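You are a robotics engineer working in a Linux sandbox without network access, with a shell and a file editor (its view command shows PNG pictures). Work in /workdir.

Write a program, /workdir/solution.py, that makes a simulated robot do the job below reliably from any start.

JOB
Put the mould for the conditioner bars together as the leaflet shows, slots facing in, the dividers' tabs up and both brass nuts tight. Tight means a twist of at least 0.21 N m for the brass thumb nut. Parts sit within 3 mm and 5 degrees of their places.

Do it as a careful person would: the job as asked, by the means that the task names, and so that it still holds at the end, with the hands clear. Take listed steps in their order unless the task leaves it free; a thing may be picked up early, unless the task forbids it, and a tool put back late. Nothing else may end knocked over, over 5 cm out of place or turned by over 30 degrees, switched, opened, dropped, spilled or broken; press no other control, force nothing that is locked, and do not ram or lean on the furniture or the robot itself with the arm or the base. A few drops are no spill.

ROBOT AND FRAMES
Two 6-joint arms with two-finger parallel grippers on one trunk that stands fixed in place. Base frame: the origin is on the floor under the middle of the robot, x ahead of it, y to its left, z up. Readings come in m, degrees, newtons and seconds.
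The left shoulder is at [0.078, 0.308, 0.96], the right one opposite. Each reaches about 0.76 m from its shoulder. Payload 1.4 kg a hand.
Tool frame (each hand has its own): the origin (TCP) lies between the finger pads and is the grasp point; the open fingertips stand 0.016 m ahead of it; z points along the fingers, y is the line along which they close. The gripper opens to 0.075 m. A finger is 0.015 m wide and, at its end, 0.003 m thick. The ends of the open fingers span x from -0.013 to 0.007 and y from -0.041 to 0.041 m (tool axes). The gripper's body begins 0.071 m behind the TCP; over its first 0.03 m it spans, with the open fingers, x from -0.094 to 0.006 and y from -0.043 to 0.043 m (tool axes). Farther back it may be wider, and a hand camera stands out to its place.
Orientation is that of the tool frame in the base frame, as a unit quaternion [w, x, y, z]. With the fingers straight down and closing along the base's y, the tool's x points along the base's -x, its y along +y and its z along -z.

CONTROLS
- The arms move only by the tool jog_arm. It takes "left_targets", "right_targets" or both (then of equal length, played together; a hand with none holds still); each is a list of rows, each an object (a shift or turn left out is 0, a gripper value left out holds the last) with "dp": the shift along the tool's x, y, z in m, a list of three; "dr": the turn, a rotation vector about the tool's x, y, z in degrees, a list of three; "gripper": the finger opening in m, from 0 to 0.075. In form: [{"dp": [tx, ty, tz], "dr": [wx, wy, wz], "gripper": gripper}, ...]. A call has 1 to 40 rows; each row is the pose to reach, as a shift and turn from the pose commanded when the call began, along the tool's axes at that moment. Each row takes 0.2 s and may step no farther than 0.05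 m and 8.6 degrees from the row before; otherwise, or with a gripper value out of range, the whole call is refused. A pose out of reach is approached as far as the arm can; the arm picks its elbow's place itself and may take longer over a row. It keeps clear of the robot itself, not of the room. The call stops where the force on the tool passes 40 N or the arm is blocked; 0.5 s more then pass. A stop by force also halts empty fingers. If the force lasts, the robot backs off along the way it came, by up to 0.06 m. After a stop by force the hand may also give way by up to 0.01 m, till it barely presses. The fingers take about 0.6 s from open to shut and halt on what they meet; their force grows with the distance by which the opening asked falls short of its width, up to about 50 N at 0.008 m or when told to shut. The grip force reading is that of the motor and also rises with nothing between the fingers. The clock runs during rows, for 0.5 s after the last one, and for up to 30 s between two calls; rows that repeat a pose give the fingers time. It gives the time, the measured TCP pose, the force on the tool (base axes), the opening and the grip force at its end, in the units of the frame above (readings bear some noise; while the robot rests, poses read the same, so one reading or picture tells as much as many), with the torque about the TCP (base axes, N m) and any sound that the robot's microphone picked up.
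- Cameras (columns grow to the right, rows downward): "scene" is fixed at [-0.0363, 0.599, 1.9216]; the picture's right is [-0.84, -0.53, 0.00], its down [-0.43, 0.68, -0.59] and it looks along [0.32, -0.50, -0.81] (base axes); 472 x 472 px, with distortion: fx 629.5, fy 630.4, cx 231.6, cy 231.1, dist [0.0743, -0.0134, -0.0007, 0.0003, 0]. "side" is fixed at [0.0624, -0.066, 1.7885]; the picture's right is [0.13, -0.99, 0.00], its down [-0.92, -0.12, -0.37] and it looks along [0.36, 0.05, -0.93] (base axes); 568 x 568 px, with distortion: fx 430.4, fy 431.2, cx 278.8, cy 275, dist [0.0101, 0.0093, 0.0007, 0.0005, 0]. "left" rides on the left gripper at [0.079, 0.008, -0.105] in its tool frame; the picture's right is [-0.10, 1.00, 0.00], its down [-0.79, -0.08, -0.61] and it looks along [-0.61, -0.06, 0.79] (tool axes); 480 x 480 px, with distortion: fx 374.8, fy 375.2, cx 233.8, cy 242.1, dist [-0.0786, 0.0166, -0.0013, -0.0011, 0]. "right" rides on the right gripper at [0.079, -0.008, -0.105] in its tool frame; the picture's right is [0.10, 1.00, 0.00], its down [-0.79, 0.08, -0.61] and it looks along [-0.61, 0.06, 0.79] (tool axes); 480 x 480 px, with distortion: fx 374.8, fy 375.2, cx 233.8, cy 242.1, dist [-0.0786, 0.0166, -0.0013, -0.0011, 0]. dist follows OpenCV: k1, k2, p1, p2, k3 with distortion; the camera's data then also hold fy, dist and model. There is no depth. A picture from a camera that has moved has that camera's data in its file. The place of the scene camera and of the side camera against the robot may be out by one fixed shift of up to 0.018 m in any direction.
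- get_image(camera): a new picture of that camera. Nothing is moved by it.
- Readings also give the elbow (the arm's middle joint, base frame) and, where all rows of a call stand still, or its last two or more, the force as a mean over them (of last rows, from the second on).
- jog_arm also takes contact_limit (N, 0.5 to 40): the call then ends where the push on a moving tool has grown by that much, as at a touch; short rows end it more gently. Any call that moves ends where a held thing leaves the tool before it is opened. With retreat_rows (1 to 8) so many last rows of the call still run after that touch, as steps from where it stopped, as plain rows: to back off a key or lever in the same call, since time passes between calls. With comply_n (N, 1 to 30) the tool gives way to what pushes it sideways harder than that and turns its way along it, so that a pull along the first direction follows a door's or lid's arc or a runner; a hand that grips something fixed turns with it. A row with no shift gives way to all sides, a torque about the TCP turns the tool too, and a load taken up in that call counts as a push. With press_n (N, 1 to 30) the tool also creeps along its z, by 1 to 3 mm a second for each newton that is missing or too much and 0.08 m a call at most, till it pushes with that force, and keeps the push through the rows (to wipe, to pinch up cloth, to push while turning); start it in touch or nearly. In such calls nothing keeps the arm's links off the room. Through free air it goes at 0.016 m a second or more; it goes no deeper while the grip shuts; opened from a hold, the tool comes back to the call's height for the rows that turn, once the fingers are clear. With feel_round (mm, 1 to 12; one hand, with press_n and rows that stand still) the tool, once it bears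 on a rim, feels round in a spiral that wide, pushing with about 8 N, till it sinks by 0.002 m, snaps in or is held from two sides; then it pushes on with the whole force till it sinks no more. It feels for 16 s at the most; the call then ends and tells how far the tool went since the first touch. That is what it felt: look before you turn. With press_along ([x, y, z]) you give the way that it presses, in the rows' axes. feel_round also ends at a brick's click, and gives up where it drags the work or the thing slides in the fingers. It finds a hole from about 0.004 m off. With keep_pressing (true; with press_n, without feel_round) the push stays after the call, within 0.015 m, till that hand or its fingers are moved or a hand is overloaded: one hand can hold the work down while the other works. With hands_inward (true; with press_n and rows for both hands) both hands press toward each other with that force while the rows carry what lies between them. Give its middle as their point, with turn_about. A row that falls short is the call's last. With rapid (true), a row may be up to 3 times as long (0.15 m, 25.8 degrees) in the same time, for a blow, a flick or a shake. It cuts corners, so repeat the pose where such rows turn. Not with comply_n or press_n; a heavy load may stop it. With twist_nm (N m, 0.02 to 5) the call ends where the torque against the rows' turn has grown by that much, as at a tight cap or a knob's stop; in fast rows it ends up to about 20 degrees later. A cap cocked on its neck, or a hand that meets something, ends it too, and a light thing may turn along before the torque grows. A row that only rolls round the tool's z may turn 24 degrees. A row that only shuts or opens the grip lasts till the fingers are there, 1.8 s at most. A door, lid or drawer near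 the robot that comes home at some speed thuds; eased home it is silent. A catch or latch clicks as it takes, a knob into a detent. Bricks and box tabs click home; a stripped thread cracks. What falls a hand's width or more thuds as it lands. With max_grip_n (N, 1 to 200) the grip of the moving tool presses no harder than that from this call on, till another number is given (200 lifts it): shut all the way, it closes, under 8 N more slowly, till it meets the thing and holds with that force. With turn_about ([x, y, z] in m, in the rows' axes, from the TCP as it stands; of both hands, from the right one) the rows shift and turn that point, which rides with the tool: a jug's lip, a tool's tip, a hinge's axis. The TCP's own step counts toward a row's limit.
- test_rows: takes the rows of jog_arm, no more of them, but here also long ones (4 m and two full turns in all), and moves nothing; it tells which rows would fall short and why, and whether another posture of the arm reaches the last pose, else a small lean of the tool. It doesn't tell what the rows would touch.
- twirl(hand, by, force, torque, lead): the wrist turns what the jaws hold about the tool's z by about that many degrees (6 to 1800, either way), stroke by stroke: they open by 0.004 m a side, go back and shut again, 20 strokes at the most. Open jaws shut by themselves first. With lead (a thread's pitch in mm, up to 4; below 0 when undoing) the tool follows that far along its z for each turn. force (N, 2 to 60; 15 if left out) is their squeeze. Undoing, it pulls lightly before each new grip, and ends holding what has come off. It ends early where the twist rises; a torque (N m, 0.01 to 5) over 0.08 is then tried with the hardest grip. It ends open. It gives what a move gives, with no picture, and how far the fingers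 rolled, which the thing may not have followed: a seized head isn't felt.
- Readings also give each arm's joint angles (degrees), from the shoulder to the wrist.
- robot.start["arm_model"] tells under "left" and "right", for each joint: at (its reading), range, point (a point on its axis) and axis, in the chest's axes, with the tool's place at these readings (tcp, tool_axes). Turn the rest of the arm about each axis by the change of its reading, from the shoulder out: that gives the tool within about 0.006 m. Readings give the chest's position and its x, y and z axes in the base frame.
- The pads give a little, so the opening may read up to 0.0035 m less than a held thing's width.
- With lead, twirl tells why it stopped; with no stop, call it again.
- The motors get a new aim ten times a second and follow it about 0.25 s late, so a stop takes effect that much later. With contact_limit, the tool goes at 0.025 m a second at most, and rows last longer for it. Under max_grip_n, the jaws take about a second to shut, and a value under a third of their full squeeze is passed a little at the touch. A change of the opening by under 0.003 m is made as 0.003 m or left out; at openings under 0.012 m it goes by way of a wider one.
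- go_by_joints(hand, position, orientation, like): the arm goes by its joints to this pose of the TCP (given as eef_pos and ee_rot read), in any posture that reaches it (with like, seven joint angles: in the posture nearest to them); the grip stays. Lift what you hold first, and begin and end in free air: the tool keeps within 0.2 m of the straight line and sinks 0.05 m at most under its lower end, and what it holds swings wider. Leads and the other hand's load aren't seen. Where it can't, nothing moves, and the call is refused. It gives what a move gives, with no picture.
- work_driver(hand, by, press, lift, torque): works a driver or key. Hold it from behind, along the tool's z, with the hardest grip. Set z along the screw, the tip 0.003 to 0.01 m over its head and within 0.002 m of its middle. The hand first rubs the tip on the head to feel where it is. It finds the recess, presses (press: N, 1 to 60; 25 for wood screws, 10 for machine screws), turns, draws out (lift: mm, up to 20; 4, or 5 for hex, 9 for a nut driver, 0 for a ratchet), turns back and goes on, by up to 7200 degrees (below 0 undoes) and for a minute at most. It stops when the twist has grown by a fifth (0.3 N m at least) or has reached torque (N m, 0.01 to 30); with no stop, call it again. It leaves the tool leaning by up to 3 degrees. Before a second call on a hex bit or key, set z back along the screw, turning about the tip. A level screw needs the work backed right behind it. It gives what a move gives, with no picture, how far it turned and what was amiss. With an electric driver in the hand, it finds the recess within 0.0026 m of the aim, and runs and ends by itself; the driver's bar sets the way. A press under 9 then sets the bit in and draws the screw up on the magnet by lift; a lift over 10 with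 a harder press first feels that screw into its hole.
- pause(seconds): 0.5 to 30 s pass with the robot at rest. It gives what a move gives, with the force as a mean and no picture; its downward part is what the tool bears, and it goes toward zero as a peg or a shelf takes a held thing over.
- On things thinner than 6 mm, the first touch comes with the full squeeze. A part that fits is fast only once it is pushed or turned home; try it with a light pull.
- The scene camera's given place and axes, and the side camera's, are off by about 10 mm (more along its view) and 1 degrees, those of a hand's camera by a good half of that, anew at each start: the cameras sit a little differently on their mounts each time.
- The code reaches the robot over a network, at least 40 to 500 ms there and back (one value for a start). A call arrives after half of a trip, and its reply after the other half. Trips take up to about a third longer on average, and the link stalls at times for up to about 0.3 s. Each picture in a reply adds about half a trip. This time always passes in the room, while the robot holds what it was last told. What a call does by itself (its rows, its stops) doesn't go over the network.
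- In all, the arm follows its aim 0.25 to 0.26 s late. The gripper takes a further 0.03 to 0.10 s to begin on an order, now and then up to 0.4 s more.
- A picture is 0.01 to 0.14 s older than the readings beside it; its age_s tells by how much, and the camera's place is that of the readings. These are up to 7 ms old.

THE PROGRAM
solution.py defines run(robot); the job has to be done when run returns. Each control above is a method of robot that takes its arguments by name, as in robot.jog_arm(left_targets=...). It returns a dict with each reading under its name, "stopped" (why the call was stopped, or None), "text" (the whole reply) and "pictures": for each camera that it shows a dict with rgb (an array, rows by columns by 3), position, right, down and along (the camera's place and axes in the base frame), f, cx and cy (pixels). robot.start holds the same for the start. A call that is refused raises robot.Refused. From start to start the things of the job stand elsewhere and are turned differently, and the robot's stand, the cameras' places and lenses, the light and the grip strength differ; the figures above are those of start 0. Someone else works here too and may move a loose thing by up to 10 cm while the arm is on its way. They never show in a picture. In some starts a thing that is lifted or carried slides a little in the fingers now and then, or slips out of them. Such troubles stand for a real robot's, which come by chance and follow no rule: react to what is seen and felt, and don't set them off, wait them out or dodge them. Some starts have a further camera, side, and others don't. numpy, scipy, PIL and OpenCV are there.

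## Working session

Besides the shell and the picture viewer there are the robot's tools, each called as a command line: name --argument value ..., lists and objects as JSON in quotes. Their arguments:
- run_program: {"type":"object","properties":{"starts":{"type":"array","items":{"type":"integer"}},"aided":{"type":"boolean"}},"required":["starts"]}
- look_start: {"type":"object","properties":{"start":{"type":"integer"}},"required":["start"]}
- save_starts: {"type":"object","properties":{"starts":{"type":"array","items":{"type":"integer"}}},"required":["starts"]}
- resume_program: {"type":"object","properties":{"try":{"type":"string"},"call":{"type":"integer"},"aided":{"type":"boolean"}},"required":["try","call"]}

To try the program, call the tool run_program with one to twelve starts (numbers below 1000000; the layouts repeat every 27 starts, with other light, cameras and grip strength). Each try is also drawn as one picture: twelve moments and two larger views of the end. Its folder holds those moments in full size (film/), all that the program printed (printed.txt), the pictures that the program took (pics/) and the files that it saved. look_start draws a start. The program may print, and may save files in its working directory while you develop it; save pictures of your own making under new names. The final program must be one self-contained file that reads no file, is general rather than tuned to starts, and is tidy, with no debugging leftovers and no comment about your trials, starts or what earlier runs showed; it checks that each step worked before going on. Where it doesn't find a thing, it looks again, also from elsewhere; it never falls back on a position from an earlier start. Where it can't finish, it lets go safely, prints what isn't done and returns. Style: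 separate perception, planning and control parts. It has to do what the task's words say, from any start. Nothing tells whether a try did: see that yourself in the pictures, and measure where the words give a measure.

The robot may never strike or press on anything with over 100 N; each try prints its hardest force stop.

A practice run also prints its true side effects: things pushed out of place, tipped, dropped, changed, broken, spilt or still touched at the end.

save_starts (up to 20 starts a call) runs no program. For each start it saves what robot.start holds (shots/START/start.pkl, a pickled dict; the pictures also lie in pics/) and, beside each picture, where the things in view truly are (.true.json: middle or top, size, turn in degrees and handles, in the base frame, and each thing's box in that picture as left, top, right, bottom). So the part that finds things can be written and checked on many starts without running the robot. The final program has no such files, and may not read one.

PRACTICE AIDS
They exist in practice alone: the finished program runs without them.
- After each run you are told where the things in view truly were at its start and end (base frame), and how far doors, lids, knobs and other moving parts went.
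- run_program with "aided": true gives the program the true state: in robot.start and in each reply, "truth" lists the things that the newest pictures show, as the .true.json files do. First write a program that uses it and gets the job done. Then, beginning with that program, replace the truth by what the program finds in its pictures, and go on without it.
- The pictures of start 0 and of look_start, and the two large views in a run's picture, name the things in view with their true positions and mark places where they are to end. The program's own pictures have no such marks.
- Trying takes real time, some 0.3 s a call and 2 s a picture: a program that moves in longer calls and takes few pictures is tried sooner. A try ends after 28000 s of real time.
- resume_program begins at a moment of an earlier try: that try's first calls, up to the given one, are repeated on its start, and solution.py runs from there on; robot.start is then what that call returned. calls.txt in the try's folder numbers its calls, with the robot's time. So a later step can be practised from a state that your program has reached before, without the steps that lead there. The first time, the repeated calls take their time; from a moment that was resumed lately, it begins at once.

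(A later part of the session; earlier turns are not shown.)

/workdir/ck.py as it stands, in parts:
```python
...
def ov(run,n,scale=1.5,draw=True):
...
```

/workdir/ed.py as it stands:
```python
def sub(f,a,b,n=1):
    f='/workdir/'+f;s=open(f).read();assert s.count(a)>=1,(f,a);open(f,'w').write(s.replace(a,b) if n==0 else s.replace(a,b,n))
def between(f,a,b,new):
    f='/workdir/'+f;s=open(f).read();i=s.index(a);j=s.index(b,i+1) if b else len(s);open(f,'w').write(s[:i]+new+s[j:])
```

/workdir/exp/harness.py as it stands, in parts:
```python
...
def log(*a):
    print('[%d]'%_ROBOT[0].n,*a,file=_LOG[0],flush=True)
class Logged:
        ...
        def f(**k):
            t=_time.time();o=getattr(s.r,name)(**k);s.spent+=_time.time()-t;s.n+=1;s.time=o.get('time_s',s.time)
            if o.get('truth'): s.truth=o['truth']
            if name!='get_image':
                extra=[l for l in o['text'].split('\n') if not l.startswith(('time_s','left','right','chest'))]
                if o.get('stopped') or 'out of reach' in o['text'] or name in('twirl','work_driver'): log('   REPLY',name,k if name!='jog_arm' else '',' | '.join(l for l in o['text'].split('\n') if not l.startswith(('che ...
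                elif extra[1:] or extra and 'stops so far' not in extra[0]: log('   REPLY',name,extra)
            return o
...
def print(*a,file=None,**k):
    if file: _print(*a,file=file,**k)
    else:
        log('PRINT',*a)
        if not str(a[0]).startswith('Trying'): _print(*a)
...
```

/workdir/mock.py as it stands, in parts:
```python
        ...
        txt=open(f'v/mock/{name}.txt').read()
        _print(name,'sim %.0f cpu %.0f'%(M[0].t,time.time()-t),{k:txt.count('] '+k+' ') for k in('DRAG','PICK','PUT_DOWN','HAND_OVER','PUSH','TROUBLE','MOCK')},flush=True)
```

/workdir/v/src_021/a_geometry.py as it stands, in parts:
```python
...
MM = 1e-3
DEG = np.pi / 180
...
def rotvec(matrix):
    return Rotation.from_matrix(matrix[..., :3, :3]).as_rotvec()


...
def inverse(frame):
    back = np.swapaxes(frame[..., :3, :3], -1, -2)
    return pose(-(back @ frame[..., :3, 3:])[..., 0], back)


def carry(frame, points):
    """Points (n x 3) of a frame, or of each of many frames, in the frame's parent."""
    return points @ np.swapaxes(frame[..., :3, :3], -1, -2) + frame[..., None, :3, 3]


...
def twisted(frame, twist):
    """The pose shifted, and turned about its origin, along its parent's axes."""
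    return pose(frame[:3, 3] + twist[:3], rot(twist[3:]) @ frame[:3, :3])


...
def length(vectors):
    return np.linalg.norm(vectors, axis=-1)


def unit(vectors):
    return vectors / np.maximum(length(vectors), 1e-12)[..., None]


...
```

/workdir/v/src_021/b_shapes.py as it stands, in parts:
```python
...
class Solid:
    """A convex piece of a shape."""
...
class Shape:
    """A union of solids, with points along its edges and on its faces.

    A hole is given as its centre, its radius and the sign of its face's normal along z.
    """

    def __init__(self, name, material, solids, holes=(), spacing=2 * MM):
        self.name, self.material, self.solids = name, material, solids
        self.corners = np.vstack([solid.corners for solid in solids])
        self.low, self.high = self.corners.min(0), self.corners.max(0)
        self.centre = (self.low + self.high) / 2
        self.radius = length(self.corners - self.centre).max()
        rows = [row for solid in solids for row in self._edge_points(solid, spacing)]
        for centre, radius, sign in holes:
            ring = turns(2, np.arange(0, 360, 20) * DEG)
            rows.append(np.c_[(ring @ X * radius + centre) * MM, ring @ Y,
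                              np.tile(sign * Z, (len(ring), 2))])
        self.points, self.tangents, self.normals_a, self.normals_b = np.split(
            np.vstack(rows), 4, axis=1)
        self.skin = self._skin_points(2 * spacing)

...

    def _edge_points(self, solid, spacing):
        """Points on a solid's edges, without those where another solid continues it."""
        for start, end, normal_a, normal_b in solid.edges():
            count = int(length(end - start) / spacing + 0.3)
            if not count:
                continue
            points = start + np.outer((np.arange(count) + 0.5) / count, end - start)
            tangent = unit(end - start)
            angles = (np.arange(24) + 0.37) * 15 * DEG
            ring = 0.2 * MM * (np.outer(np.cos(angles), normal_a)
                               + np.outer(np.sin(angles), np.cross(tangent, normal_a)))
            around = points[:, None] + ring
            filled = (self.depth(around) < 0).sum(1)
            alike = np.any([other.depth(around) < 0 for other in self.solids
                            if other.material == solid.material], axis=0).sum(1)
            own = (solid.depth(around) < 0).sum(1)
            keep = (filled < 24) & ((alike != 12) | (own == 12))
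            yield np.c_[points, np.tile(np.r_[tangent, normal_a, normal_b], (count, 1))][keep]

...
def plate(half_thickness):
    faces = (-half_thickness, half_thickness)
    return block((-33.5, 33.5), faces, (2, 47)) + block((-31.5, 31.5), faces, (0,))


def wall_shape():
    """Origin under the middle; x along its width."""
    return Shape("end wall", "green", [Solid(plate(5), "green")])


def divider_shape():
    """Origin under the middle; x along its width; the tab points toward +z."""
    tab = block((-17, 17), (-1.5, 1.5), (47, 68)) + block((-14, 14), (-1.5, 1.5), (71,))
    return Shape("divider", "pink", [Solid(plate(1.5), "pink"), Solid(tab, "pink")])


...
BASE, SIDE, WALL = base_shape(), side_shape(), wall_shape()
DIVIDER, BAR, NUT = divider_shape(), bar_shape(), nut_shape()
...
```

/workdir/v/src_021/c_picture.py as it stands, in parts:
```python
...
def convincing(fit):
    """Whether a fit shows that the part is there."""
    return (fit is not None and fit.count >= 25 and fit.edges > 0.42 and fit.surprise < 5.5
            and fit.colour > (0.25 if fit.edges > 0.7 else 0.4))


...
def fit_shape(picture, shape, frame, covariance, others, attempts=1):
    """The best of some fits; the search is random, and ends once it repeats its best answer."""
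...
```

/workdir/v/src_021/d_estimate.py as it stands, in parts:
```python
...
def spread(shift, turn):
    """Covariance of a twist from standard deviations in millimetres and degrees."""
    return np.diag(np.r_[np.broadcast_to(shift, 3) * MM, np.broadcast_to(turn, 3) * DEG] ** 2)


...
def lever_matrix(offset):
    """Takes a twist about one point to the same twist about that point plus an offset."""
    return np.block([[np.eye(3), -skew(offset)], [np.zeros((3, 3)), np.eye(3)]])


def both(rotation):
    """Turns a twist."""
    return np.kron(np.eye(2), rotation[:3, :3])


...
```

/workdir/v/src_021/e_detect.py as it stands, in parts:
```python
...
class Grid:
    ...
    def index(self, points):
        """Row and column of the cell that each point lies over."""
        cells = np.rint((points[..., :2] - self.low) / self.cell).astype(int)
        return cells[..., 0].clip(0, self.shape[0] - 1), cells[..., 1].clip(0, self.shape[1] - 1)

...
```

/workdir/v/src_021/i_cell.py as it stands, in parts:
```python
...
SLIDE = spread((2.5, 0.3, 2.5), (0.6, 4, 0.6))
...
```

```bash
cd /workdir && python3 - <<'E'
from ed import *
sub('src/b_shapes.py',"""    A hole is given as its centre, its radius and the sign of its face's normal along z.
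    \"\"\"

    def __init__(self, name, material, solids, holes=(), spacing=2 * MM):""","""    A hole is given as its centre, its radius and the sign of its face's normal along z.
    A short edge still gets the fewest points, near its middle: a plate seen edge-on is
    placed along its width by such edges alone.
    \"\"\"

    def __init__(self, name, material, solids, holes=(), spacing=2 * MM, fewest=0):""")
sub('src/b_shapes.py',"self._edge_points(solid, spacing)]","self._edge_points(solid, spacing, fewest)]")
sub('src/b_shapes.py',"def _edge_points(self, solid, spacing):","def _edge_points(self, solid, spacing, fewest):")
sub('src/b_shapes.py',"""            if not count:
                continue
            points = start + np.outer((np.arange(count) + 0.5) / count, end - start)
""","""            shares = (np.arange(count) + 0.5) / max(count, 1)
            if count < fewest and abs(unit(end - start)[1]) > 0.9:
                count, shares = fewest, np.linspace(0.3, 0.7, fewest)
            if not count:
                continue
            points = start + np.outer(shares, end - start)
""")
sub('src/b_shapes.py','[Solid(plate(5), "green")])','[Solid(plate(5), "green")], fewest=8)')
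sub('src/b_shapes.py','Solid(tab, "pink")])','Solid(tab, "pink")], fewest=7)')
E
grep -n "^def plate" -A8 src/b_shapes.py
cat > t48.py <<'E'
from ck import *
import re
rng=np.random.default_rng(0)
def cases(name):
    for s in (1,3,12,17,19,9,14,7):
        held=False;k=0
        for l in open(f'runs/021_start{s}/log.txt'):
            if 'grip 0.0 ->' in l: held=True;k=0
            if 'LET_GO' in l or 'PICK' in l or 'SEARCH' in l or 'HAND_OVER' in l or 'PUT_DOWN' in l: held=False
            if held and 'sight '+name in l:
                k+=1
                if k in(1,2,5): yield s,int(l[1:l.index(']')])
def run(sh):
  ims=[]
  for s,n in cases(sh.name):
    im,pic,placed=ov(f'021_start{s}',n,1,False)
    i=min((i for i,p in enumerate(placed) if p[0] is sh),key=lambda i:length(placed[i][1][:3,3]));F=placed[i][1];others=placed[:i]+placed[i+1:]
    T=placed[0][1];C=both(T)@(SLIDE+spread((2,.7,2),(1.5,3,1.5)))@both(T).T;out=[]
    contact=carry(F,np.array([[0,0,.05]]))[0];L=lever_matrix(F[:3,3]-contact);C=L@C@L.T
    for k in range(5):
        P=twisted(F,np.linalg.cholesky(C)@rng.standard_normal(6)*(k>0));f=fit_shape(pic,sh,P,C,others,3)
        if f and convincing(f): out.append(carry(inverse(F)@f.frame,np.array([[0,0,0]]))[0][[0,2]].tolist()+[rotvec(inverse(F)@f.frame)[1]/DEG*MM])
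    o=np.array(out)/MM
    print(s,n,len(o),np.median(o,0).round(1),np.ptp(o,axis=0).round(1),end=' | ')
run(DIVIDER if sys.argv[1]=='d' else WALL)
E
grep -n "def assume" -A14 src/d_estimate.py; grep -n "def loosen" -A12 src/d_estimate.py; (python3 t48.py w > /tmp/w.txt 2>&1 &); python3 t48.py d; sleep 5; echo; echo; cat /tmp/w.txt
```

```text
150:def plate(half_thickness):
151-    faces = (-half_thickness, half_thickness)
152-    return block((-33.5, 33.5), faces, (2, 47)) + block((-31.5, 31.5), faces, (0,))
153-
154-
155-def wall_shape():
156-    """Origin under the middle; x along its width."""
157-    return Shape("end wall", "green", [Solid(plate(5), "green")], fewest=8)
158-
218:    def assume(self, body, parent, frame, covariance):
219-        """Starts afresh with a part's pose in a parent's frame."""
220-        body.parent, body.frame = parent, frame
221-        self._restate(body.block, np.zeros((6, len(self.values))), covariance)
222-
223-    def reparent(self, body, parent):
224-        """Lets a part ride with another parent from now on."""
225-        world = self.where(body)
226-        frame, jacobian = self._parent(parent, None, world[:3, 3])
227-        relative = both(frame).T @ (self._jacobian(body, None, world[:3, 3]) - jacobian)
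228-        self._restate(body.block, relative, 0)
229-        body.parent, body.frame = parent, inverse(frame) @ world
230-
231-    def loosen(self, body, covariance):
232-        """Allows for a part having moved, along its parent's axes."""
231:    def loosen(self, body, covariance):
232-        """Allows for a part having moved, along its parent's axes."""
233-        self.covariance[body.block, body.block] += covariance
234-
235-    def _correct(self, change):
236-        self.values += change
237-        for arm in self.arms.values():
238-            arm.eye = twisted(arm.eye, change[arm.mount])
239-            arm.kinematics.origin = arm.nominal.origin + self.values[arm.stand]
240-            arm.kinematics.limits = arm.nominal.limits + self.values[arm.offsets]
241-        for body in self.bodies:
242-            body.frame = twisted(body.frame, change[body.block])
243-
[0] PRINT 1 189 5 [-4.1  1.6 11.2] [ 3.4  8.3 13.7]
1 189 5 [-4.1  1.6 11.2] [ 3.4  8.3 13.7]
[0] PRINT 1 191 5 [-3.5  2.5  7.5] [0.9 7.2 8.2]
1 191 5 [-3.5  2.5  7.5] [0.9 7.2 8.2]
[0] PRINT 1 201 5 [-1.   0.3  5.1] [0.6 7.  8. ]
1 201 5 [-1.   0.3  5.1] [0.6 7.  8. ]
[0] PRINT 1 344 5 [-0.1  0.   0. ] [0. 0. 0.]
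1 344 5 [-0.1  0.   0. ] [0. 0. 0.]
[0] PRINT 1 356 5 [-0.2 -0.5 -0.2] [0.1 2.6 3.6]
1 356 5 [-0.2 -0.5 -0.2] [0.1 2.6 3.6]
[0] PRINT 1 358 5 [-0.1  3.   5.5] [0.6 7.2 8.3]
1 358 5 [-0.1  3.   5.5] [0.6 7.2 8.3]
[0] PRINT 1 380 5 [-0.   0.1  0.1] [0.1 7.2 8.1]
1 380 5 [-0.   0.1  0.1] [0.1 7.2 8.1]
[0] PRINT 3 372 5 [ 0.1 -0.2  0.1] [ 2.   7.1 16.8]
3 372 5 [ 0.1 -0.2  0.1] [ 2.   7.1 16.8]
[0] PRINT 3 374 5 [ 0. -0. -0.] [0.1 0.3 0.2]
3 374 5 [ 0. -0. -0.] [0.1 0.3 0.2]
[0] PRINT 3 392 5 [ 0.1 -0.2  0.1] [0.3 1.  0.4]
3 392 5 [ 0.1 -0.2  0.1] [0.3 1.  0.4]
[0] PRINT 3 394 5 [ 0.1 -0.3  0.1] [0.1 0.3 0.1]
3 394 5 [ 0.1 -0.3  0.1] [0.1 0.3 0.1]
[0] PRINT 3 413 5 [ 0.1 -0.2  0.1] [0.8 0.3 2.7]
3 413 5 [ 0.1 -0.2  0.1] [0.8 0.3 2.7]
[0] PRINT 3 415 5 [ 0.  -0.1  0. ] [0.1 0.3 0.1]
3 415 5 [ 0.  -0.1  0. ] [0.1 0.3 0.1]
[0] PRINT 3 437 5 [-0.7  0.2  1.6] [0.  0.2 0.1]
3 437 5 [-0.7  0.2  1.6] [0.  0.2 0.1]
[0] PRINT 3 439 5 [ 0.1 -0.2  0.1] [0.  0.1 0.1]
3 439 5 [ 0.1 -0.2  0.1] [0.  0.1 0.1]
[0] PRINT 3 461 5 [ 0.1 -0.2  0.1] [0.1 0.2 0.1]
3 461 5 [ 0.1 -0.2  0.1] [0.1 0.2 0.1]
[0] PRINT 3 463 5 [ 0.2 -0.3  0.1] [4.8 3.4 5.6]
3 463 5 [ 0.2 -0.3  0.1] [4.8 3.4 5.6]
[0] PRINT 12 327 5 [-0.1 -0.2 -0. ] [2.4 5.1 5.4]
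12 327 5 [-0.1 -0.2 -0. ] [2.4 5.1 5.4]
[0] PRINT 12 329 5 [-2.1 -2.3  3.8] [0.1 1.7 2.2]
12 329 5 [-2.1 -2.3  3.8] [0.1 1.7 2.2]
[0] PRINT 12 338 5 [0.1 0.6 0.3] [1.6 6.8 2.9]
12 338 5 [0.1 0.6 0.3] [1.6 6.8 2.9]
[0] PRINT 12 479 5 [-0.1 -0.1 -0.1] [0.5 0.6 1.8]
12 479 5 [-0.1 -0.1 -0.1] [0.5 0.6 1.8]
[0] PRINT 12 481 5 [-0.5 -1.7 -1.1] [0.4 4.6 9. ]
12 481 5 [-0.5 -1.7 -1.1] [0.4 4.6 9. ]
[0] PRINT 12 492 5 [-0.6  0.2  0.1] [2.1 7.6 9.4]
12 492 5 [-0.6  0.2  0.1] [2.1 7.6 9.4]
[0] PRINT 17 206 5 [ 3.3 -4.8 -4.1] [11.3  7.2  8.9]
17 206 5 [ 3.3 -4.8 -4.1] [11.3  7.2  8.9]
[0] PRINT 17 208 5 [6.5 6.2 3.7] [ 8.1  8.7 20.5]
17 208 5 [6.5 6.2 3.7] [ 8.1  8.7 20.5]
[0] PRINT 17 221 5 [7.8 6.1 2.9] [12.7 11.1 14.3]
17 221 5 [7.8 6.1 2.9] [12.7 11.1 14.3]
[0] PRINT 17 346 5 [ 0.  0. -0.] [0. 0. 0.]
17 346 5 [ 0.  0. -0.] [0. 0. 0.]
[0] PRINT 17 358 5 [ 2.6  0.5 -4.7] [1.3 2.3 2.6]
17 358 5 [ 2.6  0.5 -4.7] [1.3 2.3 2.6]
[0] PRINT 17 360 5 [-0.1  1.4 -1.4] [0.8 6.4 6. ]
17 360 5 [-0.1  1.4 -1.4] [0.8 6.4 6. ]
[0] PRINT 17 370 5 [ 0. -0. -0.] [1.8 3.2 6.1]
17 370 5 [ 0. -0. -0.] [1.8 3.2 6.1]
[0] PRINT 17 502 5 [ 0.  0. -0.] [0.1 0.5 0.2]
17 502 5 [ 0.  0. -0.] [0.1 0.5 0.2]
[0] PRINT 17 512 5 [ 0.5 -1.2 -6.3] [ 5.5  6.3 17.2]
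17 512 5 [ 0.5 -1.2 -6.3] [ 5.5  6.3 17.2]
[0] PRINT 17 514 5 [  5.4  -1.9 -12.1] [ 5.4  7.3 14.8]
17 514 5 [  5.4  -1.9 -12.1] [ 5.4  7.3 14.8]
[0] PRINT 17 523 5 [ 10.   -3.7 -16.5] [10.4 12.6 13.5]
17 523 5 [ 10.   -3.7 -16.5] [10.4 12.6 13.5]
[0] PRINT 19 201 5 [ 0.1 -0.4  0.1] [0.  0.2 0.1]
19 201 5 [ 0.1 -0.4  0.1] [0.  0.2 0.1]
[0] PRINT 19 203 5 [ 0.1 -0.1  0.1] [0.1 0.4 0.2]
19 203 5 [ 0.1 -0.1  0.1] [0.1 0.4 0.2]
[0] PRINT 19 221 5 [ 0.1 -0.4  0.2] [0.1 0.3 0.1]
19 221 5 [ 0.1 -0.4  0.2] [0.1 0.3 0.1]
[0] PRINT 19 223 5 [ 0.1 -0.3  0.1] [0.  0.1 0. ]
19 223 5 [ 0.1 -0.3  0.1] [0.  0.1 0. ]
[0] PRINT 19 242 5 [ 0.1 -0.3  0.1] [0.1 0.2 0.1]
19 242 5 [ 0.1 -0.3  0.1] [0.1 0.2 0.1]
[0] PRINT 19 244 5 [ 0.2 -0.4  0.2] [0.  0.2 0.1]
19 244 5 [ 0.2 -0.4  0.2] [0.  0.2 0.1]
[0] PRINT 19 265 5 [ 0.1 -0.2  0.1] [0.  0.1 0.1]
19 265 5 [ 0.1 -0.2  0.1] [0.  0.1 0.1]
[0] PRINT 19 267 5 [ 0.1 -0.1  0.1] [0.1 0.2 0.1]
19 267 5 [ 0.1 -0.1  0.1] [0.1 0.2 0.1]
[0] PRINT 19 288 5 [ 0.3 -0.4  0.2] [0.2 0.3 0.2]
19 288 5 [ 0.3 -0.4  0.2] [0.2 0.3 0.2]
[0] PRINT 19 290 5 [ 0.6 -0.8  0.5] [0.1 0.1 0. ]
19 290 5 [ 0.6 -0.8  0.5] [0.1 0.1 0. ]


[0] PRINT 1 146 5 [0. 0. 0.] [0.4 0.3 0.7]
1 146 5 [0. 0. 0.] [0.4 0.3 0.7]
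[0] PRINT 1 148 5 [ 0.   0.  -0.1] [0.  0.  0.1]
1 148 5 [ 0.   0.  -0.1] [0.  0.  0.1]
[0] PRINT 1 167 5 [-0. -0.  0.] [0.5 0.6 0.4]
1 167 5 [-0. -0.  0.] [0.5 0.6 0.4]
[0] PRINT 1 169 5 [-0.1 -0.1  0.2] [0. 0. 0.]
1 169 5 [-0.1 -0.1  0.2] [0. 0. 0.]
[0] PRINT 3 272 5 [-0.2  0.   0.1] [0.  0.  0.1]
3 272 5 [-0.2  0.   0.1] [0.  0.  0.1]
[0] PRINT 3 274 5 [-0.1  0.1  0. ] [0.1 0.  0. ]
3 274 5 [-0.1  0.1  0. ] [0.1 0.  0. ]
[0] PRINT 3 284 5 [ 0.2 -0.1 -0.2] [0.2 0.1 0.1]
3 284 5 [ 0.2 -0.1 -0.2] [0.2 0.1 0.1]
[0] PRINT 3 349 5 [-0.1  0.  -0. ] [0.9 1.9 2.2]
3 349 5 [-0.1  0.  -0. ] [0.9 1.9 2.2]
[0] PRINT 3 351 5 [-0.1  0.   0. ] [0. 0. 0.]
3 351 5 [-0.1  0.   0. ] [0. 0. 0.]
[0] PRINT 12 160 5 [ 0.  0. -0.] [0.7 0.5 1.2]
12 160 5 [ 0.  0. -0.] [0.7 0.5 1.2]
[0] PRINT 12 162 5 [-0. -0.  0.] [0. 0. 0.]
12 162 5 [-0. -0.  0.] [0. 0. 0.]
[0] PRINT 12 183 5 [-0.  -0.   0.1] [0.7 0.6 1.4]
12 183 5 [-0.  -0.   0.1] [0.7 0.6 1.4]
[0] PRINT 12 198 5 [-0.6  0.5  1.1] [0.5 0.4 0.9]
12 198 5 [-0.6  0.5  1.1] [0.5 0.4 0.9]
[0] PRINT 12 200 5 [-0.2  0.2  0.3] [0.9 0.7 1.3]
12 200 5 [-0.2  0.2  0.3] [0.9 0.7 1.3]
[0] PRINT 12 208 5 [ 0.1 -0.1 -0.1] [3.2 2.3 4.8]
12 208 5 [ 0.1 -0.1 -0.1] [3.2 2.3 4.8]
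[0] PRINT 17 161 5 [-0.1  0.   0. ] [0. 0. 0.]
17 161 5 [-0.1  0.   0. ] [0. 0. 0.]
[0] PRINT 17 163 5 [ 0.2 -0.1 -0.2] [0.1 0.  0. ]
17 163 5 [ 0.2 -0.1 -0.2] [0.1 0.  0. ]
[0] PRINT 17 186 5 [ 0. -0. -0.] [0. 0. 0.]
17 186 5 [ 0. -0. -0.] [0. 0. 0.]
[0] PRINT 17 188 5 [-0.  0.  0.] [0.5 0.3 0.5]
17 188 5 [-0.  0.  0.] [0.5 0.3 0.5]
[0] PRINT 19 158 5 [-0.1  0.  -0.1] [0.1 0.  0. ]
19 158 5 [-0.1  0.  -0.1] [0.1 0.  0. ]
[0] PRINT 19 160 5 [-0.   0.  -0.1] [0. 0. 0.]
19 160 5 [-0.   0.  -0.1] [0. 0. 0.]
[0] PRINT 19 181 5 [-0.1  0.  -0. ] [0. 0. 0.]
19 181 5 [-0.1  0.  -0. ] [0. 0. 0.]
[0] PRINT 19 183 5 [-0.1 -0.   0. ] [0.4 0.1 0. ]
19 183 5 [-0.1 -0.   0. ] [0.4 0.1 0. ]
[0] PRINT 9 264 5 [0.2 0.1 0. ] [0. 0. 0.]
9 264 5 [0.2 0.1 0. ] [0. 0. 0.]
[0] PRINT 9 266 5 [0.2 0.  0. ] [0.5 1.3 1.7]
9 266 5 [0.2 0.  0. ] [0.5 1.3 1.7]
[0] PRINT 14 210 5 [ 0.2  0.1 -0.1] [0.3 0.2 0.3]
14 210 5 [ 0.2  0.1 -0.1] [0.3 0.2 0.3]
[0] PRINT 14 212 5 [ 0.3  0.1 -0.2] [0.3 0.1 0.2]
14 212 5 [ 0.3  0.1 -0.2] [0.3 0.1 0.2]
[0] PRINT 7 151 5 [0.1 0.  0. ] [0.7 0.9 2.5]
7 151 5 [0.1 0.  0. ] [0.7 0.9 2.5]
[0] PRINT 7 153 5 [0.  0.  0.1] [0.2 0.8 1.1]
7 153 5 [0.  0.  0.1] [0.2 0.8 1.1]
```

```bash
cd /workdir && ls && wc -l src/*.py
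```

```text
__pycache__
bench.py
build.py
ck.py
dev.py
ed.py
ev.sh
exp
geo.py
lg.sh
lib.py
mock.py
pics
runs
shots
solution.py
src
start0
sv.py
t1.py
t10.py
t11.py
t12.py
t13.py
t14.py
t15.py
t16.py
t17.py
t18.py
t19.py
t2.py
t20.py
t21.py
t22.py
t23.py
t24.py
t25.py
t26.py
t27.py
t3.py
t30.py
t31.py
t32.py
t4.py
t40.py
t41.py
t42.py
t43.py
t44.py
t45.py
t46.py
t47.py
t48.py
t5.py
t6.py
t7.py
t8.py
t9.py
top.py
v
   115 src/a_geometry.py
   282 src/b_shapes.py
   408 src/c_picture.py
   313 src/d_estimate.py
   304 src/e_detect.py
   181 src/f_paths.py
    43 src/f_seats.py
   322 src/g_grasps.py
    63 src/g_push.py
   156 src/g_site.py
   255 src/h_arm.py
   208 src/i_cell.py
   447 src/j_skills.py
   184 src/k_job.py
  3281 total
```

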